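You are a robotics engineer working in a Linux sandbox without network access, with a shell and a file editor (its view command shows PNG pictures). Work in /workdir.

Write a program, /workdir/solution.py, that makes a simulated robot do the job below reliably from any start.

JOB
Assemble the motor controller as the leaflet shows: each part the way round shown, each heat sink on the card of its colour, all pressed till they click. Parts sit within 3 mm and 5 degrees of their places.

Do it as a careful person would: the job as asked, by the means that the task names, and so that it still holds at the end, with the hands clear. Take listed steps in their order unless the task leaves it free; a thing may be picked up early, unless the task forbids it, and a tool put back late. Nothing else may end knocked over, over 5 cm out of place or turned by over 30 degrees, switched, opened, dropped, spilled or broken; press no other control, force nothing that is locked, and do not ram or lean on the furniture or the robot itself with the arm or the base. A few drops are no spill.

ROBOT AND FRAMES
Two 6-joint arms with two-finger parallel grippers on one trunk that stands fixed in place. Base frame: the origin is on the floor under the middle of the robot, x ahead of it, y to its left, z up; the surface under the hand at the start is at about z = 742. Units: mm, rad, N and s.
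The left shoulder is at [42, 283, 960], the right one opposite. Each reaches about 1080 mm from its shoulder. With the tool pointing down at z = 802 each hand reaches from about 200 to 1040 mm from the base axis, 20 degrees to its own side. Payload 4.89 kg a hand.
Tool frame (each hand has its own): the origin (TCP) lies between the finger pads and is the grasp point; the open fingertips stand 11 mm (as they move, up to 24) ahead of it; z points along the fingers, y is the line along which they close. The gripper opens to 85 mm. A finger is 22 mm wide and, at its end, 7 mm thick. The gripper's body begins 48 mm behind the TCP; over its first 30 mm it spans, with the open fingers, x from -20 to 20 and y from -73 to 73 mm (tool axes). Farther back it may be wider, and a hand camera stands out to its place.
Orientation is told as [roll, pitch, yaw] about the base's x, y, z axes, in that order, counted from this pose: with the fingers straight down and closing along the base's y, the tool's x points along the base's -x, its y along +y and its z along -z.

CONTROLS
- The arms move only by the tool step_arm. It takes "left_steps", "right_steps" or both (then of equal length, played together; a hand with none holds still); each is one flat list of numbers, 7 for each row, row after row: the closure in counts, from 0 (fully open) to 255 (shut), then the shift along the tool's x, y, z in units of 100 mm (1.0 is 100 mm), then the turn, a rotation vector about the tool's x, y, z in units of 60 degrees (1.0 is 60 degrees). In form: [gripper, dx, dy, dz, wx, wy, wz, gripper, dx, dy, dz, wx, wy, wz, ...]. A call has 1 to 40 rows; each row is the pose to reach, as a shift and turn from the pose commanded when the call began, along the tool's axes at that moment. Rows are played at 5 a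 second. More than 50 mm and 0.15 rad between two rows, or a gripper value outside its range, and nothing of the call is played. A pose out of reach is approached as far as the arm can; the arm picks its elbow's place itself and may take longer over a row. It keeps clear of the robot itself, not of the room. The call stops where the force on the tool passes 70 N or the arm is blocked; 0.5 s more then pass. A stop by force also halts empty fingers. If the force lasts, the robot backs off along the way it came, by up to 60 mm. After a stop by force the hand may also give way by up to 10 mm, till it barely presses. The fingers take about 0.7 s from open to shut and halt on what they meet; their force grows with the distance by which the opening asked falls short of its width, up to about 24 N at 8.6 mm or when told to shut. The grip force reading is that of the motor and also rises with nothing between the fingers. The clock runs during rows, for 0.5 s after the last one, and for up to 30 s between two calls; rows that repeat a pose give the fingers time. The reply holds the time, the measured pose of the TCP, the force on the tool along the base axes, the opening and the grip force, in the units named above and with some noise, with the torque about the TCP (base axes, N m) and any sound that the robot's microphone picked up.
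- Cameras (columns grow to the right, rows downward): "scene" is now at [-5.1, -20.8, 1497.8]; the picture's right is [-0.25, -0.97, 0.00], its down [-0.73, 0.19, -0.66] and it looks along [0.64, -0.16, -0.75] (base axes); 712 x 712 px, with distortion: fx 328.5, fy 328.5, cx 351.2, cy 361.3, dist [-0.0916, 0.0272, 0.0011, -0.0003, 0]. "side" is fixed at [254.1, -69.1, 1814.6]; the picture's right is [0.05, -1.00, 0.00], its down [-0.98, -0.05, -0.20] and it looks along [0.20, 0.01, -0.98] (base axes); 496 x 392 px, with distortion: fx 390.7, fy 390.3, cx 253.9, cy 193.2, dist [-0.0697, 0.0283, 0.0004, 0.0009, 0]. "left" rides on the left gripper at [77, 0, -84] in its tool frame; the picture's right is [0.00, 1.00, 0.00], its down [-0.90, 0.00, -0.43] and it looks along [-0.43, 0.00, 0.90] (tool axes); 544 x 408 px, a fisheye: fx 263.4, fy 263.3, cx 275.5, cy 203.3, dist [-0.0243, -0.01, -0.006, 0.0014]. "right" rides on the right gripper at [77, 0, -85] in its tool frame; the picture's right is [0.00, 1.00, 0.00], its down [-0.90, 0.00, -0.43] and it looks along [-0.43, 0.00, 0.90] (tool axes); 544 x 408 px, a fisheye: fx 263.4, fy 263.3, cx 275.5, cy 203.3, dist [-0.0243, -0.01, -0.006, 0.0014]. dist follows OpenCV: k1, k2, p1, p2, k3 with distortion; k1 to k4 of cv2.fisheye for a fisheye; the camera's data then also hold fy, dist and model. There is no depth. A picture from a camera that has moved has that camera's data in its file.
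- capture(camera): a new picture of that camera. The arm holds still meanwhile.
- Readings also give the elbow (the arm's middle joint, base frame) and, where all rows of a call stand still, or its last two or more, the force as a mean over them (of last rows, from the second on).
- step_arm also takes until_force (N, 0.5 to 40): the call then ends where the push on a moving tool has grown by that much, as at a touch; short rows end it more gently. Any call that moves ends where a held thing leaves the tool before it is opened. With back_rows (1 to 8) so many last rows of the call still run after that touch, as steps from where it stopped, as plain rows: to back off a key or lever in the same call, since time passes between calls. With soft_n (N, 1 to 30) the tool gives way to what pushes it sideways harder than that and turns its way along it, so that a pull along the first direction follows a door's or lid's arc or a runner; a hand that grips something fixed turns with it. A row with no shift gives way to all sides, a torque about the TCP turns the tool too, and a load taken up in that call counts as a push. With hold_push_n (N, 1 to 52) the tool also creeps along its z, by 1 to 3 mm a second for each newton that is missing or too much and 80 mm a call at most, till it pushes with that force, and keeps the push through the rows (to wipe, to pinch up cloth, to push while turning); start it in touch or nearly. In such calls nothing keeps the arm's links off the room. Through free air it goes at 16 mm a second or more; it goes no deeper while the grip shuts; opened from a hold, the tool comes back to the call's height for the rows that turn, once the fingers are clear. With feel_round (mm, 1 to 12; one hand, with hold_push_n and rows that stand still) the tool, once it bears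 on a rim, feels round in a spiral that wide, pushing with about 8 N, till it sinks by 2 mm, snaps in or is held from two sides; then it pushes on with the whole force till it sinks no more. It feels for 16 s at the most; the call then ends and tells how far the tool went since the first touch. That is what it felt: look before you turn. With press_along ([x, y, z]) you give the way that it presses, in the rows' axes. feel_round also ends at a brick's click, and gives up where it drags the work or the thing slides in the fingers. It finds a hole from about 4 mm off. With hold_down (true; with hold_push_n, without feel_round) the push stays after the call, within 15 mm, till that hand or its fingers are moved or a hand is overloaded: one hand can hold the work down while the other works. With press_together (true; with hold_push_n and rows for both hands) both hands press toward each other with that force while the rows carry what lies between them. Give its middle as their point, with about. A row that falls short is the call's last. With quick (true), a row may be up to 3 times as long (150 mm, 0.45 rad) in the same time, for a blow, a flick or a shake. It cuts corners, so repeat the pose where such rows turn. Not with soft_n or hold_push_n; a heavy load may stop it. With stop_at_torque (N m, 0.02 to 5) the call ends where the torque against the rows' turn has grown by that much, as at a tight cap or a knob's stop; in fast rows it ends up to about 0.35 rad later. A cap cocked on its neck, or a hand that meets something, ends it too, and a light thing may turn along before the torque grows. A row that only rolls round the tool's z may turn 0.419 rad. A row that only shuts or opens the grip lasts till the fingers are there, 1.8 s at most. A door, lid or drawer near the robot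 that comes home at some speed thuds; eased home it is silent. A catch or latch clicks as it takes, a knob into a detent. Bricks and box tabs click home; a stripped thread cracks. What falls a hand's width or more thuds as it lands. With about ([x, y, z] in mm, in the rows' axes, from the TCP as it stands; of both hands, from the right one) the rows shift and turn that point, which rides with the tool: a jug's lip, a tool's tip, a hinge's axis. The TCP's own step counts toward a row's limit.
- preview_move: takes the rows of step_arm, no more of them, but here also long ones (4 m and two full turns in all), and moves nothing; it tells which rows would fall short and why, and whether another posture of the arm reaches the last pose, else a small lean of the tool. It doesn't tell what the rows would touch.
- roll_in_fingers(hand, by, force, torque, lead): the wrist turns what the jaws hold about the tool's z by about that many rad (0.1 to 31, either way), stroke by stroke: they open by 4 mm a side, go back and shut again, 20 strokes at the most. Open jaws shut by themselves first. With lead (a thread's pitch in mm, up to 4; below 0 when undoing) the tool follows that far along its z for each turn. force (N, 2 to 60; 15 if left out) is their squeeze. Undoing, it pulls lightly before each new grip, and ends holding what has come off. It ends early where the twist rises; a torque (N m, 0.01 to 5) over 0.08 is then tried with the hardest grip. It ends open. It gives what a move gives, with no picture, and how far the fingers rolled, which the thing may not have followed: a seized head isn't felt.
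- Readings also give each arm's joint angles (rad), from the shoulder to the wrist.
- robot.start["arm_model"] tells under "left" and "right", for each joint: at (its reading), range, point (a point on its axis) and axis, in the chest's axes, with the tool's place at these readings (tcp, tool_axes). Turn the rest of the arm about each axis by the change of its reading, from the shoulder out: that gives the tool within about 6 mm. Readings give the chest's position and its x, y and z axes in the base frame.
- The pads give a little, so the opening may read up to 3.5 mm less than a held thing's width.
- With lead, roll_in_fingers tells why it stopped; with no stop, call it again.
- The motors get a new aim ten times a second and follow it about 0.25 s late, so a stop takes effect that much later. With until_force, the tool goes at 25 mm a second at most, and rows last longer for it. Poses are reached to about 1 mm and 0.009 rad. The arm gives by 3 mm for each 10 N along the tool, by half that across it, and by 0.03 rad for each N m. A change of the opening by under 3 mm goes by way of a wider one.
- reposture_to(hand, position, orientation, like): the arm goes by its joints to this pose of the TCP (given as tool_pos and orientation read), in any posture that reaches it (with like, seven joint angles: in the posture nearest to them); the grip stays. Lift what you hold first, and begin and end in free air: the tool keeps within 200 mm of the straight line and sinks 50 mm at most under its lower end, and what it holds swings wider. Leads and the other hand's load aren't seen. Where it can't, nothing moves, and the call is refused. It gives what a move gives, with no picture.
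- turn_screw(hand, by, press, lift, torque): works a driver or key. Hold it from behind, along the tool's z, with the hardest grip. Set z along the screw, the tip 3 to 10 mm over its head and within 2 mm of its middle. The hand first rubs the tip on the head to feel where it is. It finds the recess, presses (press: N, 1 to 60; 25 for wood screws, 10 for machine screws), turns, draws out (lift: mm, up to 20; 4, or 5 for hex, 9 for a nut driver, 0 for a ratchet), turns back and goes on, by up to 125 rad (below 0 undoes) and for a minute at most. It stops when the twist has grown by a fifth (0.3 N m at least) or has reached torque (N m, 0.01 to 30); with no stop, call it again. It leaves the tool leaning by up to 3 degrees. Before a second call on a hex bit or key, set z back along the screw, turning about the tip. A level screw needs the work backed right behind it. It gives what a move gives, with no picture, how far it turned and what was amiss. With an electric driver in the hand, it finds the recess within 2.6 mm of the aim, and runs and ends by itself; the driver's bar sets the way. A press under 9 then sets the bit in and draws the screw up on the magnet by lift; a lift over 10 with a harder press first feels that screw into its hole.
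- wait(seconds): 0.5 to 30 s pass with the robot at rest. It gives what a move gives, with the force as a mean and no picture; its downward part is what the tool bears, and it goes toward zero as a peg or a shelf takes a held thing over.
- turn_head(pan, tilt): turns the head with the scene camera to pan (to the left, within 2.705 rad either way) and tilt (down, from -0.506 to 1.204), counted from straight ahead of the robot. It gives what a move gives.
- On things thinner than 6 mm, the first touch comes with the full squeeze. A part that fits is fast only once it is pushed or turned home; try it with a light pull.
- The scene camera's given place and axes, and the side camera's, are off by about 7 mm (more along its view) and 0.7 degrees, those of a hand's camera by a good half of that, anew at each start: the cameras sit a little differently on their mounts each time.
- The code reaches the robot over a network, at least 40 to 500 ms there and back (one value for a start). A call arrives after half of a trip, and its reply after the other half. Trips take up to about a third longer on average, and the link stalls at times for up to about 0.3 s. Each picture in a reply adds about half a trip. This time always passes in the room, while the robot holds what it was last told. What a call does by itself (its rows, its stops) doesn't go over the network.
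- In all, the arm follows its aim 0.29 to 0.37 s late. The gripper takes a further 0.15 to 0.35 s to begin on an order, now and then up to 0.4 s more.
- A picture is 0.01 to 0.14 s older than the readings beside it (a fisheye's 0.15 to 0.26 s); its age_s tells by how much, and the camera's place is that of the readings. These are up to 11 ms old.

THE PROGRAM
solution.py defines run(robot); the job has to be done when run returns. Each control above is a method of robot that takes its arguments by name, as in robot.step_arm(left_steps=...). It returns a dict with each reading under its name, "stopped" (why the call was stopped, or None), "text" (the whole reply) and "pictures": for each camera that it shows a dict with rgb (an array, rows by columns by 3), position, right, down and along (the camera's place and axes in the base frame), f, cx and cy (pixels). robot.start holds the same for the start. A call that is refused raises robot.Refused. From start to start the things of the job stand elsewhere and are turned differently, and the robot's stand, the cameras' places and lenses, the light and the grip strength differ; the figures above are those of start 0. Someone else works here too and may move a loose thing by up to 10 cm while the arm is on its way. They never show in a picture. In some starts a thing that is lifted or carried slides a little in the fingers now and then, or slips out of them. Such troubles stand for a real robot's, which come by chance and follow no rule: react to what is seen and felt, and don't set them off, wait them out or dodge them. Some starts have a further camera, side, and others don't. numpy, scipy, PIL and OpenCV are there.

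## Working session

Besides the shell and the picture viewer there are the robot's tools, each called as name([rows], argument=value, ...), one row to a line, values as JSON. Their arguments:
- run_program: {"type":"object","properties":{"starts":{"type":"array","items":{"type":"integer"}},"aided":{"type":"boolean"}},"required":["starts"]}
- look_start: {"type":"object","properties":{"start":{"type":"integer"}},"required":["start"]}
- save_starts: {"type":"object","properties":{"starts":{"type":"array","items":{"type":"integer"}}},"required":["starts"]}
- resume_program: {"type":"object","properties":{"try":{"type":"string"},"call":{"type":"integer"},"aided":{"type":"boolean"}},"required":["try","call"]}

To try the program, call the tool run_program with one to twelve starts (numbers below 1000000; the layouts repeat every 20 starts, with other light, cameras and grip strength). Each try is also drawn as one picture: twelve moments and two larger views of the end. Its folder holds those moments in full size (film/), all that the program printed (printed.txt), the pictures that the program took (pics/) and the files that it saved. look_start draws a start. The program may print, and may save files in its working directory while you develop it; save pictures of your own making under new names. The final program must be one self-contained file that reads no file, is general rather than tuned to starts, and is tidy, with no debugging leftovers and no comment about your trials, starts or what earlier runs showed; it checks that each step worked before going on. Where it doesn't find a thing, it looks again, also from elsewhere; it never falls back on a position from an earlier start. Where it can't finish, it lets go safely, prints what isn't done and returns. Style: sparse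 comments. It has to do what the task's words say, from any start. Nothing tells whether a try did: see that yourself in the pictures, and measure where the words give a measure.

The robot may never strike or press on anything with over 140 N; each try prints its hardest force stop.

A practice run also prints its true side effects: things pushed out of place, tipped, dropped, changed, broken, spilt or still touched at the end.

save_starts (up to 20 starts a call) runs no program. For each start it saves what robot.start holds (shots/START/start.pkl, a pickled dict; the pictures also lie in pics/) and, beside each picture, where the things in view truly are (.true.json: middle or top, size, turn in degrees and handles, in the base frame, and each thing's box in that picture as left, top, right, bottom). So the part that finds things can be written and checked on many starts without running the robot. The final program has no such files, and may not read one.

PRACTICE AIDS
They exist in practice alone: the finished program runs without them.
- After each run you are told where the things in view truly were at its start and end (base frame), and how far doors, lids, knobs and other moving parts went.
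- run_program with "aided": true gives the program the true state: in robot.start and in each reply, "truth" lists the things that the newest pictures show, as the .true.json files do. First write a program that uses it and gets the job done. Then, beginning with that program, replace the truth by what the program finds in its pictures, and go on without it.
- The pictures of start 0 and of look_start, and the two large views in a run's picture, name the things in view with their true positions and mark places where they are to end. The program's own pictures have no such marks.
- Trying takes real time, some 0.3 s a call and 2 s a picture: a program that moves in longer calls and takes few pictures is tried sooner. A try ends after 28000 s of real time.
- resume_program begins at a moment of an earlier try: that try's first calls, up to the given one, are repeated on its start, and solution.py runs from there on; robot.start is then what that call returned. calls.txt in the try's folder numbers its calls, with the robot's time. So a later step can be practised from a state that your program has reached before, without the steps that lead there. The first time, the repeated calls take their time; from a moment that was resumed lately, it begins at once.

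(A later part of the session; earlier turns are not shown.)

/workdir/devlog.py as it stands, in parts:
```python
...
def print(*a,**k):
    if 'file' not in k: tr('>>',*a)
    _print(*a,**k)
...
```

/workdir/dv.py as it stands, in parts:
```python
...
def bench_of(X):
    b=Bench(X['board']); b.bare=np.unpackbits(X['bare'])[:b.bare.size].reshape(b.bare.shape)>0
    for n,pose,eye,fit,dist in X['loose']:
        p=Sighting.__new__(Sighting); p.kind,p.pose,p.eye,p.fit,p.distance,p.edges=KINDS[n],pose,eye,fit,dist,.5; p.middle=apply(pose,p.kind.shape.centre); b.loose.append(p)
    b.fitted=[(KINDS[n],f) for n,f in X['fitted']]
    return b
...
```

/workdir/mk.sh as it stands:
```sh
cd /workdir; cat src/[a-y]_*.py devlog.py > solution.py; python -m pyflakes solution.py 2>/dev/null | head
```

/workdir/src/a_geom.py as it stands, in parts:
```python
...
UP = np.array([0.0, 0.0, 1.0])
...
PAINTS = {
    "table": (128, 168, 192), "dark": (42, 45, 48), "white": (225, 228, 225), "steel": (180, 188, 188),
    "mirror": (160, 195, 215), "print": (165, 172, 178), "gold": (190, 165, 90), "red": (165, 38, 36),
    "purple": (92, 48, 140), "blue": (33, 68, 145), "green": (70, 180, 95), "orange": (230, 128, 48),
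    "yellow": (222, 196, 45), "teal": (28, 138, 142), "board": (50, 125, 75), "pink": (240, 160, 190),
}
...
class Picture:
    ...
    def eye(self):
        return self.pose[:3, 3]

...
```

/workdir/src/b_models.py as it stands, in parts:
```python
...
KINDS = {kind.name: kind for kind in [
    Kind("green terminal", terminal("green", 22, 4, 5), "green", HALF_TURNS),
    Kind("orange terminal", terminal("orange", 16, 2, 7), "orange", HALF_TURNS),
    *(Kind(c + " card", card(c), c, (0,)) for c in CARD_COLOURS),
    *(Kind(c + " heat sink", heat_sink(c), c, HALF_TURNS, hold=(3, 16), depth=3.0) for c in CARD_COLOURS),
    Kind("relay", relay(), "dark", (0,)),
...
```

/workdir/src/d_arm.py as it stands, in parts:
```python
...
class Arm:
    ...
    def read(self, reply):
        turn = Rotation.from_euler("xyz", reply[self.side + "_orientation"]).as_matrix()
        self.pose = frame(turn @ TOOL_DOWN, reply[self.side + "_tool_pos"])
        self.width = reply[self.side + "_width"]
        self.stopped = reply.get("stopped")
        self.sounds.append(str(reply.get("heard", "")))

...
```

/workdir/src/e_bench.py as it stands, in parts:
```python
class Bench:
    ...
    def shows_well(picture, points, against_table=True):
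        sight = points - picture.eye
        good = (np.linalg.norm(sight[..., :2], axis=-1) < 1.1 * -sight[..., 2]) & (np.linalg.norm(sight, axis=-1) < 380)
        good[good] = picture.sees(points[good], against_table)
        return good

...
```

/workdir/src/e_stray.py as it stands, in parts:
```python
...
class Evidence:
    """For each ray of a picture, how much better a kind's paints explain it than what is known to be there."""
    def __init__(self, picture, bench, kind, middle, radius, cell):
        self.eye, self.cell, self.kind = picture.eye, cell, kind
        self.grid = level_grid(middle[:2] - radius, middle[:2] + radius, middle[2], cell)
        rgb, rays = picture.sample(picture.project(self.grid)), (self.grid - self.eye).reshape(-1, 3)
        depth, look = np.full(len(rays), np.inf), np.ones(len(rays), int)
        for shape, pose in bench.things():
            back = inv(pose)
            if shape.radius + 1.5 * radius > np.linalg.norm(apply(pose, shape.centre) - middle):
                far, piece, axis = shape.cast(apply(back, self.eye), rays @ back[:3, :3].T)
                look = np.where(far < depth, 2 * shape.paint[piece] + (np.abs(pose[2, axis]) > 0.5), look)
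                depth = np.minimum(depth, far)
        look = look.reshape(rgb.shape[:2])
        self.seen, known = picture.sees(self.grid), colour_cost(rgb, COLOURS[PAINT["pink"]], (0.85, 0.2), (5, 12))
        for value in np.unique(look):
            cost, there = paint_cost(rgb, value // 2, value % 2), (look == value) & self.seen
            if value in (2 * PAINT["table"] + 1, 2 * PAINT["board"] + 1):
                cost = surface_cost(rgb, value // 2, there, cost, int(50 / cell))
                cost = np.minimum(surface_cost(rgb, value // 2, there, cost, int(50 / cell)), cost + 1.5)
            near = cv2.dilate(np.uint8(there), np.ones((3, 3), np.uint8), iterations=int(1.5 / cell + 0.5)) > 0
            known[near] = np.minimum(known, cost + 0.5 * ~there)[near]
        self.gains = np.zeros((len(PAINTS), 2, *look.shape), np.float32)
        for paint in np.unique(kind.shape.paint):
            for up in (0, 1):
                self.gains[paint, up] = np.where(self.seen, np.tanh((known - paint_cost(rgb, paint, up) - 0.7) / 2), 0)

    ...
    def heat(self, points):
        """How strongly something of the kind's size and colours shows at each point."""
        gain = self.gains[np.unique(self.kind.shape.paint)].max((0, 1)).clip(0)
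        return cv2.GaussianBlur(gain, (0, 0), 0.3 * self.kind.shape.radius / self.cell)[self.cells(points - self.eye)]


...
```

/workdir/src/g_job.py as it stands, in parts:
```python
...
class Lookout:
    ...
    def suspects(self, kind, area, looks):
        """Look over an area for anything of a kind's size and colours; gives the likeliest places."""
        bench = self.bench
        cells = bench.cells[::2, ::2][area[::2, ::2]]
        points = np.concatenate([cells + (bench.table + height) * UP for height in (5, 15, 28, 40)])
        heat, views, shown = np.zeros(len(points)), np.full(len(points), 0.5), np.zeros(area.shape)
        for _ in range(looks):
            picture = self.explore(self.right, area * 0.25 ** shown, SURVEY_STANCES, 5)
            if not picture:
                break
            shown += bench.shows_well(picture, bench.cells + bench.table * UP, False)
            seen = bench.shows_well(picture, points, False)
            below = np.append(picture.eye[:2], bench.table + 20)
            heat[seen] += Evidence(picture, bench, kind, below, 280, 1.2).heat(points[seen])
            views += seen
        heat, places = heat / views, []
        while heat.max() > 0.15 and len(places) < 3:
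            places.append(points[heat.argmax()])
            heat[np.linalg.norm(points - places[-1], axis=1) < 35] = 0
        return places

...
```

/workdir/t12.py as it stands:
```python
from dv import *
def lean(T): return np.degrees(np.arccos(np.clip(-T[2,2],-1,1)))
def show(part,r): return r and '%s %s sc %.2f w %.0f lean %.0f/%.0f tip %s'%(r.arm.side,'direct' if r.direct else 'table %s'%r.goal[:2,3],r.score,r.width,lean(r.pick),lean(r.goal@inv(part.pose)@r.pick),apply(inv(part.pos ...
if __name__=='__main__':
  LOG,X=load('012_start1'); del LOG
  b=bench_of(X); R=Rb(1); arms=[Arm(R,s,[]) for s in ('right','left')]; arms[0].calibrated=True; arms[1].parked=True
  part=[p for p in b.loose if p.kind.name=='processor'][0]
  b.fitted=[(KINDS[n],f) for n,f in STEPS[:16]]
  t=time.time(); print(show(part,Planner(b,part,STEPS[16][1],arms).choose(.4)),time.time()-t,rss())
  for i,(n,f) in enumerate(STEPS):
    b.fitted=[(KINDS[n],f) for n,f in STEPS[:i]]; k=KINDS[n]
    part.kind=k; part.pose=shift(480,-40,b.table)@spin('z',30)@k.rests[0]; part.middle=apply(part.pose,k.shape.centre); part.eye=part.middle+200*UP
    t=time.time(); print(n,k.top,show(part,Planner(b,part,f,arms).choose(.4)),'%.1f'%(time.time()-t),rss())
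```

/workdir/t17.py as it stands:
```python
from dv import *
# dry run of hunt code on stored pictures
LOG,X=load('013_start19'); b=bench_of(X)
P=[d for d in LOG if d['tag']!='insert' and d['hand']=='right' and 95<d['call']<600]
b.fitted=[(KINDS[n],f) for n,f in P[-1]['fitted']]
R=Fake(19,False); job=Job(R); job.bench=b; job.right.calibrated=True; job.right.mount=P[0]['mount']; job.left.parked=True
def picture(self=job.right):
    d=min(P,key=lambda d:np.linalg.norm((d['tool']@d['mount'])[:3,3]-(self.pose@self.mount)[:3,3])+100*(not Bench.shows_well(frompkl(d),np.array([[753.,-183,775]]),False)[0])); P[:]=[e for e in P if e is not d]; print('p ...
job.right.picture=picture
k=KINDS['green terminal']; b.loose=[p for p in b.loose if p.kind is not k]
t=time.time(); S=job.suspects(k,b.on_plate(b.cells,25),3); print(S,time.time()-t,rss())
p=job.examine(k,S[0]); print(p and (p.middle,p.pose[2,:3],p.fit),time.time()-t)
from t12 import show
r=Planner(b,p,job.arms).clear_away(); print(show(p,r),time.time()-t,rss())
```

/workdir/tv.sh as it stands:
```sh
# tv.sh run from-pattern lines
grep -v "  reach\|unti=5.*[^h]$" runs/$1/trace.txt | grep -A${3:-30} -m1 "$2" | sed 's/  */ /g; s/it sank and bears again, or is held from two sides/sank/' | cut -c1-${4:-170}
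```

View /workdir/v.png

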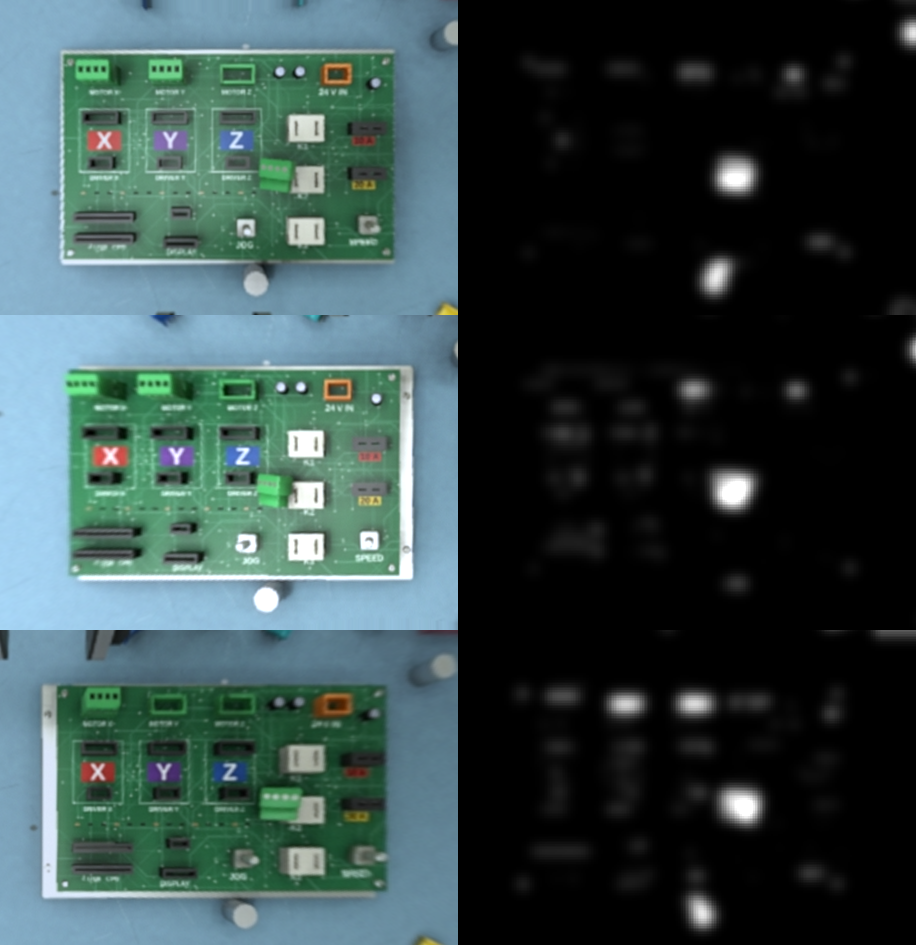

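```bash
cd /workdir && cat > sub.py <<'E'
def sub(path, *pairs):
    path='/workdir/'+path; s=open(path).read()
    for a,b in pairs:
        assert s.count(a)==1,(path,a,s.count(a))
        s=s.replace(a,b)
    open(path,'w').write(s)
E
python - <<'E'
from sub import sub
sub('src/e_stray.py',('''        self.eye, self.cell, self.kind = picture.eye, cell, kind
''','''        self.eye, self.cell, self.kind, picture.backdrops = picture.eye, cell, kind, []
'''),
('''        gain = self.gains[np.unique(self.kind.shape.paint)].max((0, 1)).clip(0)
''','''        paints = self.kind.skin[2]
        gain = self.gains[np.bincount(paints, minlength=len(PAINTS)) > 0.2 * len(paints)].max((0, 1)).clip(0)
'''))
sub('src/g_job.py',('''            shown += bench.shows_well(picture, bench.cells + bench.table * UP, False)
            seen = bench.shows_well(picture, points, False)
            below = np.append(picture.eye[:2], bench.table + 20)
            heat[seen] += Evidence(picture, bench, kind, below, 280, 1.2).heat(points[seen])
            views += seen
''','''            seen = bench.shows_well(picture, points, False)
            below = np.append(picture.eye[:2], bench.table + 20)
            heat[seen] += Evidence(picture, bench, kind, below, 280, 1.2).heat(points[seen])
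            views += seen
            shown += bench.shows_well(picture, bench.cells + bench.table * UP)
'''))
E
python t17.py; python - <<'E'
from dv import *
for k in KINDS.values(): print(k.name,[(list(PAINTS)[i],round(c/len(k.skin[2]),2)) for i,c in enumerate(np.bincount(k.skin[2])) if c], [r[2,:3] for r in k.rests])
E
```

```text
pic 211 [ 835.5  -159.5   892.25]
pic 116 [ 835.5  -239.5   892.25]
green terminal [('dark', np.float64(0.03)), ('green', np.float64(0.97))] [array([0., 0., 1.]), array([-1.,  0.,  0.]), array([0., 1., 0.]), array([ 0.  , -0.02, -1.  ])]
orange terminal [('dark', np.float64(0.03)), ('orange', np.float64(0.97))] [array([0., 0., 1.]), array([-1.,  0.,  0.]), array([0., 1., 0.]), array([-0.03,  0.  , -1.  ])]
red card [('dark', np.float64(0.43)), ('white', np.float64(0.01)), ('steel', np.float64(0.01)), ('print', np.float64(0.02)), ('red', np.float64(0.51)), ('yellow', np.float64(0.03))] [array([0., 0., 1.]), array([ 0.  , -0.92,  0.38]), array([-0.99,  0.  , -0.17]), array([ 0.99,  0.  , -0.17]), array([ 0.  , -0.98, -0.2 ]), array([ 0.  ,  0.07, -1.  ])]
purple card [('dark', np.float64(0.43)), ('white', np.float64(0.01)), ('steel', np.float64(0.01)), ('print', np.float64(0.02)), ('purple', np.float64(0.51)), ('yellow', np.float64(0.03))] [array([0., 0., 1.]), array([ 0.  , -0.92,  0.38]), array([-0.99,  0.  , -0.17]), array([ 0.99,  0.  , -0.17]), array([ 0.  , -0.98, -0.2 ]), array([ 0.  ,  0.07, -1.  ])]
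blue card [('dark', np.float64(0.43)), ('white', np.float64(0.01)), ('steel', np.float64(0.01)), ('print', np.float64(0.02)), ('blue', np.float64(0.51)), ('yellow', np.float64(0.03))] [array([0., 0., 1.]), array([ 0.  , -0.92,  0.38]), array([-0.99,  0.  , -0.17]), array([ 0.99,  0.  , -0.17]), array([ 0.  , -0.98, -0.2 ]), array([ 0.  ,  0.07, -1.  ])]
red heat sink [('red', np.float64(1.0))] [array([0., 0., 1.]), array([1., 0., 0.]), array([0., 1., 0.]), array([-0.,  0., -1.])]
purple heat sink [('purple', np.float64(1.0))] [array([0., 0., 1.]), array([1., 0., 0.]), array([0., 1., 0.]), array([-0.,  0., -1.])]
blue heat sink [('blue', np.float64(1.0))] [array([0., 0., 1.]), array([1., 0., 0.]), array([0., 1., 0.]), array([-0.,  0., -1.])]
relay [('dark', np.float64(0.85)), ('print', np.float64(0.03)), ('gold', np.float64(0.12))] [array([0., 0., 1.]), array([-1.,  0.,  0.]), array([0., 1., 0.]), array([ 0., -1.,  0.]), array([1., 0., 0.]), array([ 0.  ,  0.03, -1.  ])]
red fuse [('steel', np.float64(0.15)), ('red', np.float64(0.85))] [array([0.  , 1.  , 0.05]), array([-1.  ,  0.  ,  0.02]), array([-0.,  0., -1.])]
yellow fuse [('steel', np.float64(0.15)), ('yellow', np.float64(0.85))] [array([0.  , 1.  , 0.05]), array([-1.  ,  0.  ,  0.02]), array([-0.,  0., -1.])]
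display [('dark', np.float64(0.58)), ('white', np.float64(0.38)), ('orange', np.float64(0.03))] [array([0., 0., 1.]), array([0.  , 0.97, 0.26]), array([ 0.  , -0.97,  0.26]), array([-0.,  0., -1.])]
processor [('dark', np.float64(0.11)), ('white', np.float64(0.01)), ('steel', np.float64(0.06)), ('gold', np.float64(0.23)), ('teal', np.float64(0.6))] [array([0., 0., 1.]), array([0.  , 0.99, 0.15]), array([ 0.  , -0.99,  0.15]), array([ 0., -1.,  0.]), array([0., 1., 0.]), array([-0.07,  0.  , -1.  ])]
knob [('dark', np.float64(0.02)), ('steel', np.float64(0.3)), ('mirror', np.float64(0.68))] [array([0., 0., 1.]), array([0., 1., 0.]), array([-0.,  0., -1.])]Traceback (most recent call last):
  File "/workdir/t17.py", line 11, in <module>
    t=time.time(); S=job.suspects(k,b.on_plate(b.cells,25),3); print(S,time.time()-t,rss())
                     ~~~~~~~~~~~~^^^^^^^^^^^^^^^^^^^^^^^^^^^^
  File "/workdir/src/g_job.py", line 167, in suspects
    picture = self.explore(self.right, area * 0.25 ** shown, SURVEY_STANCES, 5)
  File "/workdir/src/g_job.py", line 136, in explore
    return self.look(arm, focus)
           ~~~~~~~~~^^^^^^^^^^^^
  File "/workdir/src/g_job.py", line 125, in look
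    self.bench.take_in(picture, focus)
    ~~~~~~~~~~~~~~~~~~^^^^^^^^^^^^^^^^
  File "/workdir/src/e_bench.py", line 72, in take_in
    for new in sorted(found + weak, key=lambda s: -s.score * (0.5 + s.edges) * (1 if s.lies_as_usual else 0.93)):
               ~~~~~~^^^^^^^^^^^^^^^^^^^^^^^^^^^^^^^^^^^^^^^^^^^^^^^^^^^^^^^^^^^^^^^^^^^^^^^^^^^^^^^^^^^^^^^^^^^
  File "/workdir/src/e_bench.py", line 72, in <lambda>
    for new in sorted(found + weak, key=lambda s: -s.score * (0.5 + s.edges) * (1 if s.lies_as_usual else 0.93)):
                                                   ^^^^^^^
AttributeError: 'Sighting' object has no attribute 'score'
```

```bash
cd /workdir && sed -i 's/p.middle=apply(pose,p.kind.shape.centre); b.loose/p.score=1e5; p.middle=apply(pose,p.kind.shape.centre); b.loose/' dv.py && python t17.py && sh mk.sh
```

```text
pic 211 [ 835.5  -159.5   892.25]
pic 116 [ 835.5  -239.5   892.25]
pic 118 [815.5  -39.5  892.25]
[array([ 749.5 , -181.5 ,  782.25]), array([ 825.5 , -153.5 ,  770.25])] 29.846173524856567 463
pic 114 [ 785.42 -181.5   859.29]
pic 98 [ 746.43 -198.9   865.39]
pic 221 [ 766.11 -187.54  865.39]
pic 122 [ 731.83 -181.5   865.39]
(array([ 753.61, -183.62,  773.42]), array([ 0.38, -0.92,  0.08]), np.float64(0.5543342382221224)) 39.14571404457092
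right table [495.5  -38.95] sc 2.06 w 23 lean 23/0 tip [ 0.    0.   10.55] 40.925971269607544 469
```

run_program(starts=[2,3,4,15,19,6,7,8], aided=true)

```text
start 2: the program ran to its end; ended at 1622 s after 664 calls; force stops 0; side effects: none; picture: runs/014_start2/film.png
truly, at the start (base frame, mm): red driver card middle [535.0, -128.0, 750.0], turned -165.0 degrees; red heat sink middle [454.0, 64.0, 750.0], turned -61.0 degrees; purple driver card middle [755.0, 200.0, 750.0], turned 129.0 degrees; purple heat sink middle [635.0, 48.0, 750.0], turned -99.0 degrees; blue driver card middle [682.0, 112.0, 750.0], turned 61.0 degrees; blue heat sink middle [684.0, 29.0, 750.0], turned -145.0 degrees; green terminal block middle [509.0, -62.0, 752.0], turned -130.0 degrees; green terminal block middle [434.0, -194.0, 752.0], turned 0.0 degrees; green terminal block middle [735.0, -396.0, 752.0], turned -98.0 degrees; orange terminal block middle [560.0, -452.0, 752.0], turned 160.0 degrees; black relay middle [401.0, -365.0, 756.0], turned -1.0 degrees; black relay middle [796.0, -234.0, 756.0], turned -17.0 degrees; black relay middle [897.0, -399.0, 756.0], turned -49.0 degrees; red blade fuse middle [885.0, -474.0, 744.0], turned -54.0 degrees; yellow blade fuse middle [662.0, -285.0, 746.0], turned -4.0 degrees; processor module middle [560.0, 188.0, 749.0], turned 164.0 degrees
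truly, at the end (base frame, mm): red driver card middle [677.0, -60.0, 772.0], turned -90.0 degrees; red heat sink middle [677.0, -60.0, 784.0], turned -90.0 degrees; purple driver card middle [677.0, -108.0, 772.0], turned -90.0 degrees; purple heat sink middle [677.0, -107.0, 784.0], turned -90.0 degrees; blue driver card middle [677.0, -156.0, 772.0], turned -90.0 degrees; blue heat sink middle [677.0, -156.0, 784.0], turned 91.0 degrees; green terminal block middle [723.0, -156.0, 775.0], turned -90.0 degrees; green terminal block middle [723.0, -108.0, 775.0], turned -90.0 degrees; green terminal block middle [723.0, -60.0, 775.0], turned -90.0 degrees; orange terminal block middle [723.0, -226.0, 775.0], turned 91.0 degrees; black relay middle [685.0, -204.0, 779.0], turned -90.0 degrees; black relay middle [649.0, -204.0, 779.0], turned -90.0 degrees; black relay middle [613.0, -204.0, 780.0], turned -90.0 degrees; red blade fuse middle [685.0, -248.0, 776.0], turned 90.0 degrees; yellow blade fuse middle [653.0, -248.0, 775.0], turned 90.0 degrees; processor module middle [615.0, -61.0, 773.0], turned -90.0 degrees
TROUBLE the blue card is not where it was seen
TROUBLE the blue heat sink does not click

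start 3: the program ran to its end; ended at 1033 s after 413 calls; force stops 0; side effects: none; picture: runs/014_start3/film.png
truly, at the start (base frame, mm): red driver card middle [741.0, 130.0, 750.0], turned -65.0 degrees; red heat sink middle [521.0, 75.0, 750.0], turned -85.0 degrees; purple driver card middle [431.0, -90.0, 750.0], turned 116.0 degrees; purple heat sink middle [417.0, -30.0, 750.0], turned -150.0 degrees; blue driver card middle [356.0, 95.0, 750.0], turned -78.0 degrees; blue heat sink middle [651.0, 93.0, 750.0], turned -39.0 degrees; green terminal block middle [627.0, -381.0, 752.0], turned 179.0 degrees; green terminal block middle [838.0, -426.0, 752.0], turned -157.0 degrees; green terminal block middle [381.0, -203.0, 752.0], turned 62.0 degrees; orange terminal block middle [650.0, -338.0, 752.0], turned -165.0 degrees; black relay middle [280.0, -278.0, 756.0], turned 115.0 degrees; black relay middle [421.0, -300.0, 756.0], turned 40.0 degrees; black relay middle [362.0, -115.0, 756.0], turned -67.0 degrees; red blade fuse middle [750.0, -268.0, 744.0], turned 3.0 degrees; yellow blade fuse middle [657.0, 47.0, 744.0], turned -57.0 degrees; processor module middle [604.0, 153.0, 749.0], turned -95.0 degrees
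truly, at the end (base frame, mm): red driver card middle [577.0, -60.0, 772.0], turned -90.0 degrees; red heat sink middle [577.0, -60.0, 784.0], turned -90.0 degrees; purple driver card middle [577.0, -108.0, 772.0], turned -90.0 degrees; purple heat sink middle [577.0, -108.0, 784.0], turned -89.0 degrees; blue driver card middle [577.0, -156.0, 773.0], turned -90.0 degrees; blue heat sink middle [577.0, -156.0, 784.0], turned -90.0 degrees; green terminal block middle [623.0, -108.0, 775.0], turned 90.0 degrees; green terminal block middle [623.0, -156.0, 775.0], turned -90.0 degrees; green terminal block middle [623.0, -60.0, 775.0], turned 90.0 degrees; orange terminal block middle [623.0, -226.0, 775.0], turned -89.0 degrees; black relay middle [585.0, -204.0, 779.0], turned -89.0 degrees; black relay middle [549.0, -204.0, 779.0], turned -90.0 degrees; black relay middle [513.0, -204.0, 779.0], turned -89.0 degrees; red blade fuse middle [585.0, -247.0, 775.0], turned 90.0 degrees; yellow blade fuse middle [553.0, -248.0, 776.0], turned 90.0 degrees; processor module middle [515.0, -61.0, 774.0], turned -89.0 degrees

start 4: the program ran to its end; ended at 1960 s after 723 calls; force stops 0; side effects: none; picture: runs/014_start4/film.png
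truly, at the start (base frame, mm): red driver card middle [634.0, 11.0, 750.0], turned -123.0 degrees; red heat sink middle [426.0, 117.0, 750.0], turned 114.0 degrees; purple driver card middle [808.0, 68.0, 750.0], turned 95.0 degrees; purple heat sink middle [658.0, 137.0, 750.0], turned -43.0 degrees; blue driver card middle [818.0, -73.0, 750.0], turned -155.0 degrees; blue heat sink middle [423.0, -61.0, 750.0], turned 7.0 degrees; green terminal block middle [466.0, -348.0, 752.0], turned 11.0 degrees; green terminal block middle [549.0, -276.0, 752.0], turned 137.0 degrees; green terminal block middle [811.0, -474.0, 752.0], turned -100.0 degrees; orange terminal block middle [658.0, -339.0, 752.0], turned 151.0 degrees; black relay middle [454.0, -112.0, 756.0], turned -168.0 degrees; black relay middle [599.0, -360.0, 756.0], turned 71.0 degrees; black relay middle [612.0, -443.0, 756.0], turned 131.0 degrees; red blade fuse middle [822.0, -136.0, 744.0], turned -76.0 degrees; yellow blade fuse middle [662.0, -506.0, 744.0], turned 38.0 degrees; processor module middle [591.0, 215.0, 749.0], turned -129.0 degrees
truly, at the end (base frame, mm): red driver card middle [677.0, -60.0, 772.0], turned -90.0 degrees; red heat sink middle [677.0, -60.0, 784.0], turned 90.0 degrees; purple driver card middle [677.0, -108.0, 772.0], turned -89.0 degrees; purple heat sink middle [677.0, -108.0, 784.0], turned -90.0 degrees; blue driver card middle [677.0, -156.0, 772.0], turned -89.0 degrees; blue heat sink middle [677.0, -156.0, 784.0], turned -90.0 degrees; green terminal block middle [723.0, -60.0, 775.0], turned 90.0 degrees; green terminal block middle [723.0, -108.0, 775.0], turned 90.0 degrees; green terminal block middle [723.0, -156.0, 775.0], turned -90.0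 degrees; orange terminal block middle [723.0, -226.0, 775.0], turned 90.0 degrees; black relay middle [685.0, -204.0, 779.0], turned -90.0 degrees; black relay middle [649.0, -204.0, 779.0], turned -91.0 degrees; black relay middle [613.0, -204.0, 779.0], turned -90.0 degrees; red blade fuse middle [685.0, -248.0, 776.0], turned 90.0 degrees; yellow blade fuse middle [497.0, 10.0, 744.0], turned 45.0 degrees; processor module middle [591.0, 215.0, 749.0], turned -129.0 degrees
TROUBLE the fingers missed the green terminal
TROUBLE the blue heat sink does not click
TROUBLE the yellow fuse is not where it was seen
TROUBLE the yellow fuse is not where it was seen
TROUBLE no room to grip the yellow fuse
TROUBLE the yellow fuse is not where it was seen
TROUBLE the yellow fuse is not where it was seen
TROUBLE the yellow fuse is not where it was seen
TROUBLE the yellow fuse is not where it was seen
TROUBLE a finger met something over the yellow fuse
TROUBLE a finger met something over the yellow fuse
TROUBLE the yellow fuse is not where it was seen
TROUBLE a finger met something over the yellow fuse
TROUBLE a finger met something over the yellow fuse
TROUBLE a finger met something over the yellow fuse
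Stopped: a finger met something over the yellow fuse. Not fitted: yellow fuse, display, processor, knob, knob.

start 15: the program ran to its end; ended at 1469 s after 493 calls; force stops 0; side effects: none; picture: runs/014_start15/film.png
truly, at the start (base frame, mm): red driver card middle [803.0, 137.0, 750.0], turned 112.0 degrees; red heat sink middle [446.0, -142.0, 750.0], turned 5.0 degrees; purple driver card middle [679.0, 6.0, 750.0], turned 146.0 degrees; purple heat sink middle [575.0, -4.0, 750.0], turned 67.0 degrees; blue driver card middle [547.0, 79.0, 750.0], turned -152.0 degrees; blue heat sink middle [734.0, 82.0, 750.0], turned 63.0 degrees; green terminal block middle [614.0, -381.0, 752.0], turned 57.0 degrees; green terminal block middle [652.0, -447.0, 752.0], turned -6.0 degrees; green terminal block middle [537.0, -161.0, 752.0], turned 40.0 degrees; orange terminal block middle [713.0, -447.0, 752.0], turned -95.0 degrees; black relay middle [571.0, -110.0, 756.0], turned -163.0 degrees; black relay middle [834.0, -180.0, 756.0], turned 4.0 degrees; black relay middle [639.0, -545.0, 756.0], turned 25.0 degrees; red blade fuse middle [710.0, -332.0, 748.0], turned -2.0 degrees; yellow blade fuse middle [802.0, -512.0, 744.0], turned -143.0 degrees; processor module middle [898.0, 67.0, 749.0], turned -134.0 degrees
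truly, at the end (base frame, mm): red driver card middle [677.0, -110.0, 772.0], turned -90.0 degrees; red heat sink middle [677.0, -110.0, 784.0], turned 90.0 degrees; purple driver card middle [677.0, -158.0, 772.0], turned -90.0 degrees; purple heat sink middle [677.0, -158.0, 784.0], turned 90.0 degrees; blue driver card middle [677.0, -206.0, 772.0], turned -90.0 degrees; blue heat sink middle [677.0, -206.0, 784.0], turned 90.0 degrees; green terminal block middle [723.0, -110.0, 775.0], turned 90.0 degrees; green terminal block middle [723.0, -158.0, 775.0], turned 90.0 degrees; green terminal block middle [723.0, -206.0, 775.0], turned 91.0 degrees; orange terminal block middle [723.0, -276.0, 775.0], turned -90.0 degrees; black relay middle [571.0, -110.0, 756.0], turned -163.0 degrees; black relay middle [685.0, -254.0, 779.0], turned -90.0 degrees; black relay middle [639.0, -545.0, 756.0], turned 25.0 degrees; red blade fuse middle [710.0, -332.0, 748.0], turned -2.0 degrees; yellow blade fuse middle [802.0, -512.0, 744.0], turned -143.0 degrees; processor module middle [898.0, 67.0, 749.0], turned -134.0 degrees
TROUBLE stopped on the way: stopped in row 3 (right hand): the arm was blocked; the commanded pose is now th
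TROUBLE the relay is not where it was seen
TROUBLE stopped on the way: stopped in row 3 (right hand): the arm was blocked (forearm on something outside
TROUBLE stopped on the way: stopped in row 3 (right hand): the arm was blocked (forearm on something outside
TROUBLE stopped on the way: stopped in row 6 (right hand): the arm was blocked (forearm on something outside
TROUBLE stopped on the way: stopped in row 3 (right hand): the arm was blocked; the commanded pose is now th
TROUBLE stopped on the way: stopped in row 6 (right hand): the arm was blocked (forearm on something outside
TROUBLE stopped on the way: stopped in row 2 (right hand): the arm was blocked; the commanded pose is now th
TROUBLE stopped on the way: stopped in row 6 (right hand): the arm was blocked; the commanded pose is now th
TROUBLE the relay is not where it was seen
TROUBLE stopped on the way: stopped in row 13 (right hand): the arm was blocked; the commanded pose is now t
TROUBLE stopped on the way: stopped in row 3 (right hand): the arm was blocked; the commanded pose is now th
TROUBLE stopped on the way: stopped in row 6 (right hand): the arm was blocked; the commanded pose is now th
TROUBLE the relay is not where it was seen
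TROUBLE stopped on the way: stopped in row 3 (right hand): the arm was blocked; the commanded pose is now th
Stopped: stopped on the way: stopped in row 3 (right hand): the arm was blocked; the commanded pose is now the measured one. Not fitted: relay, relay, red fuse, yellow fuse, display, processor, knob, knob.

start 19: the program ran to its end; ended at 1019 s after 448 calls; force stops 0; side effects: none; picture: runs/014_start19/film.png
truly, at the start (base frame, mm): red driver card middle [831.0, 89.0, 750.0], turned 123.0 degrees; red heat sink middle [912.0, -148.0, 750.0], turned -127.0 degrees; purple driver card middle [603.0, -194.0, 750.0], turned 161.0 degrees; purple heat sink middle [786.0, 198.0, 750.0], turned 79.0 degrees; blue driver card middle [940.0, 47.0, 750.0], turned -168.0 degrees; blue heat sink middle [899.0, -83.0, 750.0], turned -140.0 degrees; green terminal block middle [781.0, -334.0, 752.0], turned -133.0 degrees; green terminal block middle [819.0, -394.0, 752.0], turned -50.0 degrees; green terminal block middle [776.0, -454.0, 752.0], turned -134.0 degrees; orange terminal block middle [509.0, -228.0, 752.0], turned -90.0 degrees; black relay middle [594.0, -135.0, 756.0], turned -43.0 degrees; black relay middle [904.0, -283.0, 756.0], turned -38.0 degrees; black relay middle [624.0, -418.0, 756.0], turned -143.0 degrees; red blade fuse middle [579.0, -311.0, 744.0], turned -5.0 degrees; yellow blade fuse middle [637.0, -324.0, 744.0], turned 61.0 degrees; processor module middle [905.0, -210.0, 749.0], turned 150.0 degrees
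truly, at the end (base frame, mm): red driver card middle [777.0, -60.0, 772.0], turned -90.0 degrees; red heat sink middle [777.0, -60.0, 784.0], turned -90.0 degrees; purple driver card middle [777.0, -108.0, 772.0], turned -90.0 degrees; purple heat sink middle [777.0, -108.0, 784.0], turned 90.0 degrees; blue driver card middle [777.0, -156.0, 772.0], turned -90.0 degrees; blue heat sink middle [777.0, -156.0, 784.0], turned -90.0 degrees; green terminal block middle [823.0, -108.0, 775.0], turned -90.0 degrees; green terminal block middle [823.0, -156.0, 775.0], turned -90.0 degrees; green terminal block middle [823.0, -60.0, 775.0], turned -90.0 degrees; orange terminal block middle [823.0, -226.0, 775.0], turned -90.0 degrees; black relay middle [749.0, -204.0, 779.0], turned -90.0 degrees; black relay middle [713.0, -204.0, 779.0], turned -90.0 degrees; black relay middle [785.0, -204.0, 779.0], turned -90.0 degrees; red blade fuse middle [785.0, -248.0, 775.0], turned 90.0 degrees; yellow blade fuse middle [753.0, -248.0, 776.0], turned 90.0 degrees; processor module middle [715.0, -61.0, 775.0], turned -90.0 degrees

start 6: the program ran to its end; ended at 1007 s after 385 calls; force stops 0; side effects: none; picture: runs/014_start6/film.png
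truly, at the start (base frame, mm): red driver card middle [720.0, -85.0, 750.0], turned -129.0 degrees; red heat sink middle [802.0, 93.0, 750.0], turned -18.0 degrees; purple driver card middle [496.0, 69.0, 750.0], turned 130.0 degrees; purple heat sink middle [641.0, 123.0, 750.0], turned -154.0 degrees; blue driver card middle [634.0, 53.0, 750.0], turned 68.0 degrees; blue heat sink middle [394.0, -156.0, 750.0], turned 121.0 degrees; green terminal block middle [684.0, -237.0, 752.0], turned -31.0 degrees; green terminal block middle [365.0, -332.0, 752.0], turned 138.0 degrees; green terminal block middle [693.0, -286.0, 752.0], turned -126.0 degrees; orange terminal block middle [557.0, -538.0, 752.0], turned 117.0 degrees; black relay middle [511.0, -481.0, 756.0], turned -107.0 degrees; black relay middle [444.0, -321.0, 756.0], turned 52.0 degrees; black relay middle [738.0, -265.0, 756.0], turned 39.0 degrees; red blade fuse middle [700.0, -506.0, 744.0], turned -48.0 degrees; yellow blade fuse middle [743.0, -201.0, 744.0], turned 29.0 degrees; processor module middle [511.0, -321.0, 749.0], turned -93.0 degrees
truly, at the end (base frame, mm): red driver card middle [577.0, -60.0, 772.0], turned -90.0 degrees; red heat sink middle [577.0, -59.0, 784.0], turned -90.0 degrees; purple driver card middle [577.0, -108.0, 772.0], turned -90.0 degrees; purple heat sink middle [577.0, -108.0, 784.0], turned -90.0 degrees; blue driver card middle [577.0, -156.0, 773.0], turned -90.0 degrees; blue heat sink middle [394.0, -156.0, 750.0], turned 121.0 degrees; green terminal block middle [623.0, -60.0, 775.0], turned -90.0 degrees; green terminal block middle [623.0, -108.0, 775.0], turned 90.0 degrees; green terminal block middle [623.0, -156.0, 775.0], turned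 -91.0 degrees; orange terminal block middle [623.0, -226.0, 775.0], turned 90.0 degrees; black relay middle [511.0, -481.0, 756.0], turned -107.0 degrees; black relay middle [444.0, -321.0, 756.0], turned 52.0 degrees; black relay middle [738.0, -265.0, 756.0], turned 39.0 degrees; red blade fuse middle [700.0, -506.0, 744.0], turned -48.0 degrees; yellow blade fuse middle [743.0, -201.0, 744.0], turned 29.0 degrees; processor module middle [511.0, -321.0, 749.0], turned -93.0 degrees
TROUBLE the purple heat sink does not click
TROUBLE stopped on the way: stopped in row 16 (right hand): the arm was blocked (forearm on something outsid
TROUBLE stopped on the way: stopped in row 3 (right hand): the arm was blocked (forearm on something outside
TROUBLE stopped on the way: stopped in row 3 (right hand): the arm was blocked (forearm on something outside
TROUBLE stopped on the way: stopped in row 3 (right hand): the arm was blocked (forearm on something outside
TROUBLE stopped on the way: stopped in row 3 (right hand): the arm was blocked (forearm on something outside
TROUBLE stopped on the way: stopped in row 3 (right hand): the arm was blocked (forearm on something outside
TROUBLE stopped on the way: stopped in row 3 (right hand): the arm was blocked (forearm on something outside
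TROUBLE stopped on the way: stopped in row 3 (right hand): the arm was blocked (forearm on something outside
TROUBLE stopped on the way: stopped in row 3 (right hand): the arm was blocked (forearm on something outside
TROUBLE stopped on the way: stopped in row 3 (right hand): the arm was blocked (forearm on something outside
TROUBLE stopped on the way: stopped in row 3 (right hand): the arm was blocked (forearm on something outside
TROUBLE stopped on the way: stopped in row 3 (right hand): the arm was blocked (forearm on something outside
TROUBLE stopped on the way: stopped in row 3 (right hand): the arm was blocked (forearm on something outside
Stopped: stopped on the way: stopped in row 3 (right hand): the arm was blocked (forearm on something outside); the commanded pose is now the measured one. Not fitted: purple heat sink, blue heat sink, relay, relay, relay, red fuse, yellow fuse, display, processor, knob, knob.

start 7: the program ran to its end; ended at 1800 s after 738 calls; force stops 0; side effects: none; picture: runs/014_start7/film.png
truly, at the start (base frame, mm): red driver card middle [792.0, -208.0, 750.0], turned -22.0 degrees; red heat sink middle [629.0, 76.0, 750.0], turned 4.0 degrees; purple driver card middle [614.0, 179.0, 750.0], turned 76.0 degrees; purple heat sink middle [375.0, -16.0, 750.0], turned 123.0 degrees; blue driver card middle [814.0, 97.0, 750.0], turned 28.0 degrees; blue heat sink middle [497.0, -7.0, 750.0], turned -105.0 degrees; green terminal block middle [833.0, -96.0, 752.0], turned -160.0 degrees; green terminal block middle [455.0, -239.0, 752.0], turned 6.0 degrees; green terminal block middle [486.0, -118.0, 752.0], turned -103.0 degrees; orange terminal block middle [703.0, -432.0, 752.0], turned 66.0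 degrees; black relay middle [652.0, -359.0, 756.0], turned 60.0 degrees; black relay middle [602.0, -335.0, 756.0], turned -136.0 degrees; black relay middle [433.0, -345.0, 756.0], turned -69.0 degrees; red blade fuse middle [857.0, -242.0, 744.0], turned -121.0 degrees; yellow blade fuse middle [670.0, -432.0, 744.0], turned -76.0 degrees; processor module middle [797.0, -28.0, 749.0], turned -171.0 degrees
truly, at the end (base frame, mm): red driver card middle [677.0, -60.0, 772.0], turned -90.0 degrees; red heat sink middle [677.0, -57.0, 784.0], turned 90.0 degrees; purple driver card middle [677.0, -108.0, 772.0], turned -90.0 degrees; purple heat sink middle [677.0, -108.0, 784.0], turned -90.0 degrees; blue driver card middle [677.0, -156.0, 772.0], turned -90.0 degrees; blue heat sink middle [677.0, -156.0, 784.0], turned -90.0 degrees; green terminal block middle [723.0, -60.0, 775.0], turned -90.0 degrees; green terminal block middle [723.0, -108.0, 775.0], turned 90.0 degrees; green terminal block middle [723.0, -156.0, 775.0], turned -90.0 degrees; orange terminal block middle [723.0, -226.0, 775.0], turned 90.0 degrees; black relay middle [613.0, -204.0, 779.0], turned -90.0 degrees; black relay middle [649.0, -204.0, 779.0], turned -90.0 degrees; black relay middle [685.0, -204.0, 779.0], turned -90.0 degrees; red blade fuse middle [685.0, -248.0, 776.0], turned 90.0 degrees; yellow blade fuse middle [653.0, -247.0, 776.0], turned 90.0 degrees; processor module middle [615.0, -61.0, 774.0], turned -90.0 degrees
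TROUBLE the fingers missed the green terminal
TROUBLE the purple heat sink does not click
TROUBLE stopped on the way: stopped in row 2 (right hand): the held thing left the tool; the commanded pose 
TROUBLE the fingers missed the purple heat sink

start 8: the program ran to its end; ended at 924 s after 445 calls; force stops 0; side effects: none; picture: runs/014_start8/film.png
truly, at the start (base frame, mm): red driver card middle [702.0, 88.0, 750.0], turned -109.0 degrees; red heat sink middle [547.0, 28.0, 750.0], turned 143.0 degrees; purple driver card middle [754.0, -285.0, 750.0], turned 100.0 degrees; purple heat sink middle [374.0, -29.0, 750.0], turned -96.0 degrees; blue driver card middle [842.0, 156.0, 750.0], turned -154.0 degrees; blue heat sink middle [556.0, 174.0, 750.0], turned -136.0 degrees; green terminal block middle [504.0, -162.0, 752.0], turned 2.0 degrees; green terminal block middle [574.0, -343.0, 752.0], turned -12.0 degrees; green terminal block middle [421.0, -68.0, 752.0], turned 174.0 degrees; orange terminal block middle [833.0, -406.0, 752.0], turned 133.0 degrees; black relay middle [753.0, -202.0, 756.0], turned 123.0 degrees; black relay middle [507.0, -355.0, 756.0], turned -3.0 degrees; black relay middle [699.0, -343.0, 756.0], turned 143.0 degrees; red blade fuse middle [599.0, -450.0, 744.0], turned -135.0 degrees; yellow blade fuse middle [647.0, -367.0, 744.0], turned 93.0 degrees; processor module middle [700.0, 193.0, 749.0], turned -71.0 degrees
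truly, at the end (base frame, mm): red driver card middle [627.0, -60.0, 772.0], turned -90.0 degrees; red heat sink middle [627.0, -60.0, 784.0], turned 90.0 degrees; purple driver card middle [627.0, -108.0, 772.0], turned -90.0 degrees; purple heat sink middle [627.0, -108.0, 784.0], turned -90.0 degrees; blue driver card middle [627.0, -156.0, 773.0], turned -90.0 degrees; blue heat sink middle [627.0, -156.0, 784.0], turned -90.0 degrees; green terminal block middle [673.0, -156.0, 775.0], turned 90.0 degrees; green terminal block middle [673.0, -108.0, 775.0], turned -90.0 degrees; green terminal block middle [673.0, -60.0, 775.0], turned 90.0 degrees; orange terminal block middle [673.0, -226.0, 775.0], turned 90.0 degrees; black relay middle [563.0, -204.0, 779.0], turned -90.0 degrees; black relay middle [635.0, -204.0, 780.0], turned -90.0 degrees; black relay middle [599.0, -204.0, 779.0], turned -90.0 degrees; red blade fuse middle [635.0, -248.0, 776.0], turned -90.0 degrees; yellow blade fuse middle [603.0, -248.0, 776.0], turned 90.0 degrees; processor module middle [565.0, -61.0, 775.0], turned -89.0 degrees
TROUBLE the fingers missed the green terminal
TROUBLE stopped on the way: stopped in row 8 (right hand): the held thing left the tool; the commanded pose 
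TROUBLE stopped on the way: stopped in row 10 (right hand): the held thing left the tool; the commanded pose
```

```bash
cd /workdir && for s in 2 4 6 7; do echo "== $s"; grep -B12 -A1 -m1 "does not click" runs/014_start$s/trace.txt | grep -v "reach" | sed 's/  */ /g; s/it sank and bears again, or is held from two sides/sank/' | cut -c1-150; done; sh tv.sh 014_start7 "===== red heat" 14
```

```text
== 2
 466 #209 unti=5 [684.7 30.3 771.9] F [0.4 0.4 0.6] w 42.8 
 468 #210 picked w 30.2
 473 #214 pic 33 insert right 
 473 #214 grip moved [ 0.3 0.4 -0.2] [ 0. 2.5 -0.1] q 0.69
 476 #216 unti=4 [ 677.1 -155.9 809.3] F [0.1 0.3 1.3] w 30.2 touch 
 480 #217 hold=14 feel=3 [ 675.8 -156.1 805.3] F [ 1.6 -0.1 1.2] w 30.2 snap sank [[-1.1, 0.1, -3.6]]
 482 #218 [ 675.6 -156. 805.3] F [ 0.5 -0.1 0.2] w 34.2 pop 
 483 #219 board q 0.72
 490 #222 unti=6 [ 677.2 -155. 815.8] F [ 1.1 -0.1 0.6] w 0.0 touch 
 492 #223 hold=20 [ 677.4 -155. 815.5] F [-5.1 -1.2 19.6] w 0.0 
 494 #224 hold=35 [ 677.4 -154.9 815.4] F [-9. -2.5 34.9] w 0.0 
 496 #225 >> TROUBLE the blue heat sink does not click
 498 #227 pic 34 look_about right 
== 4
 511 #222 unti=5 [422.6 -60.8 772.9] F [1.1 0.5 0.3] w 42.7 
 512 #223 picked w 30.0
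 518 #227 pic 39 insert right 
 518 #227 grip moved [ 0.2 0.1 -0.3] [0. 2.8 0.1] q 0.82
 524 #231 unti=4 [ 678.3 -155.9 806.2] F [ 0. 0.9 -4.9] w 30.0 snap touch 
 526 #232 hold=14 [ 678.3 -155.9 806.1] F [-8.5 -0.2 12.7] w 30.0 
 528 #233 [ 678.2 -155.9 806.1] F [ 0.4 0.5 -0.1] w 33.5 pop 
 529 #234 board q 0.68
 541 #237 unti=6 [ 677.5 -156.2 816. ] F [-0.1 0.3 1.8] w 0.1 touch 
 543 #238 hold=20 [ 677.4 -156.1 815.7] F [-5.7 -2.3 18.9] w 0.1 
 544 #239 hold=35 [ 677.4 -156.1 815.6] F [-9.9 -4.1 34.2] w 0.1 
 546 #240 >> TROUBLE the blue heat sink does not click
 548 #242 pic 40 look_about right 
== 6
 407 #195 unti=5 [640. 123. 770.9] F [-0.6 0.1 1.1] w 42.6 
 409 #196 picked w 30.0
 414 #200 pic 29 insert right 
 414 #200 grip moved [ 0.2 0.3 -0. ] [ 0.2 -2.4 0.1] q 0.56
 418 #202 unti=4 [ 578.5 -107.8 804.5] F [-2. 1.1 1. ] w 30.0 snap touch 
 420 #203 hold=14 [ 578.7 -107.9 804.5] F [-7. -0.7 15.8] w 30.0 
 422 #204 [ 578.6 -107.9 804.5] F [-0.2 0.4 -0.1] w 33.5 pop 
 423 #205 board q 0.59
 431 #209 unti=6 [ 578.4 -107.4 816.4] F [-0.3 0.7 0.6] w 0.0 touch 
 433 #210 hold=20 [ 577.7 -107.3 815.5] F [-4.8 -2.4 21.8] w 0.0 
 435 #211 hold=35 [ 577.7 -107.3 815.4] F [-9.1 -3.9 35.1] w 0.0 
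 436 #212 >> TROUBLE the purple heat sink does not click
 439 #214 pic 30 look_about right 
== 7
 448 #210 unti=5 [374.9 -15.4 772.1] F [0.2 0. 0.2] w 42.8 
 449 #211 picked w 29.9
 455 #215 pic 31 insert right 
 455 #215 grip moved [-0.1 0.5 -0.1] [ 0.1 -0.9 -0. ] q 0.32
 459 #218 unti=4 [ 677.8 -107.7 805.6] F [-0.5 -0.4 1.3] w 29.9 snap touch 
 461 #219 hold=14 [ 677.7 -107.6 805.5] F [-4.1 -1.5 13.2] w 29.9 
 463 #220 [ 677.7 -107.7 805.4] F [ 0.4 0.7 -0.2] w 33.6 pop 
 464 #221 board q 0.57
 472 #225 unti=6 [ 678.3 -106.7 816.2] F [ 0.1 -0.9 1.2] w 0.2 touch 
 474 #226 hold=20 [ 678.1 -106.6 815.8] F [-4.9 -0.7 18.4] w 0.2 
 476 #227 hold=35 [ 678.1 -106.7 815.7] F [-10.1 -1.1 33.5] w 0.2 
 477 #228 >> TROUBLE the purple heat sink does not click
 479 #230 pic 32 look_about right 
 402 #185 ===== red heat sink (-90, 13, 10.5) cpu 107 375
 402 #185 plan [629.2 76.7 749.7] fit 0.96 e 0.66 d 236 up 1.00 yaw 4 right direct sc 1.87 w 30 lean 0/0 tip [ 0. -0. 5.5]
 408 #188 pic 28 approach right 
 408 #188 plan [629.1 75.9 749.7] fit 0.92 e 0.64 d 197 up 1.00 yaw 3 right direct sc 1.90 w 30 lean 0/0 tip [-0. -0. 5.5]
 418 #193 picked w 29.9
 425 #197 pic 29 insert right 
 425 #197 grip moved [-0.4 0.5 0.2] [-0.1 -0.4 0.2] q 0.35
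 429 #200 unti=4 [677.2 -59.8 807.8] F [-0.5 0.6 0.4] w 29.9 touch 
 431 #201 hold=14 feel=3 [676.1 -59.6 805.3] F [0.2 0.7 0.9] w 29.9 snap sank [[-0.5, 0.9, -0.9]]
 434 #203 board q 0.61
 434 #203 ===== purple heat sink (-42, 13, 10.5) cpu 111 375
 434 #203 plan [376. -16.3 749.7] fit 0.95 e 0.50 d 265 up 1.00 yaw 125 right direct sc 1.87 w 30 lean 0/0 tip [0. 0. 6.5]
 437 #205 pic 30 approach right 
 437 #205 plan [375.2 -15.4 749.7] fit 0.92 e 0.55 d 198 up 1.00 yaw 122 right direct sc 1.88 w 30 lean 0/0 tip [ 0. -0. 6.5]
 449 #211 picked w 29.9
```

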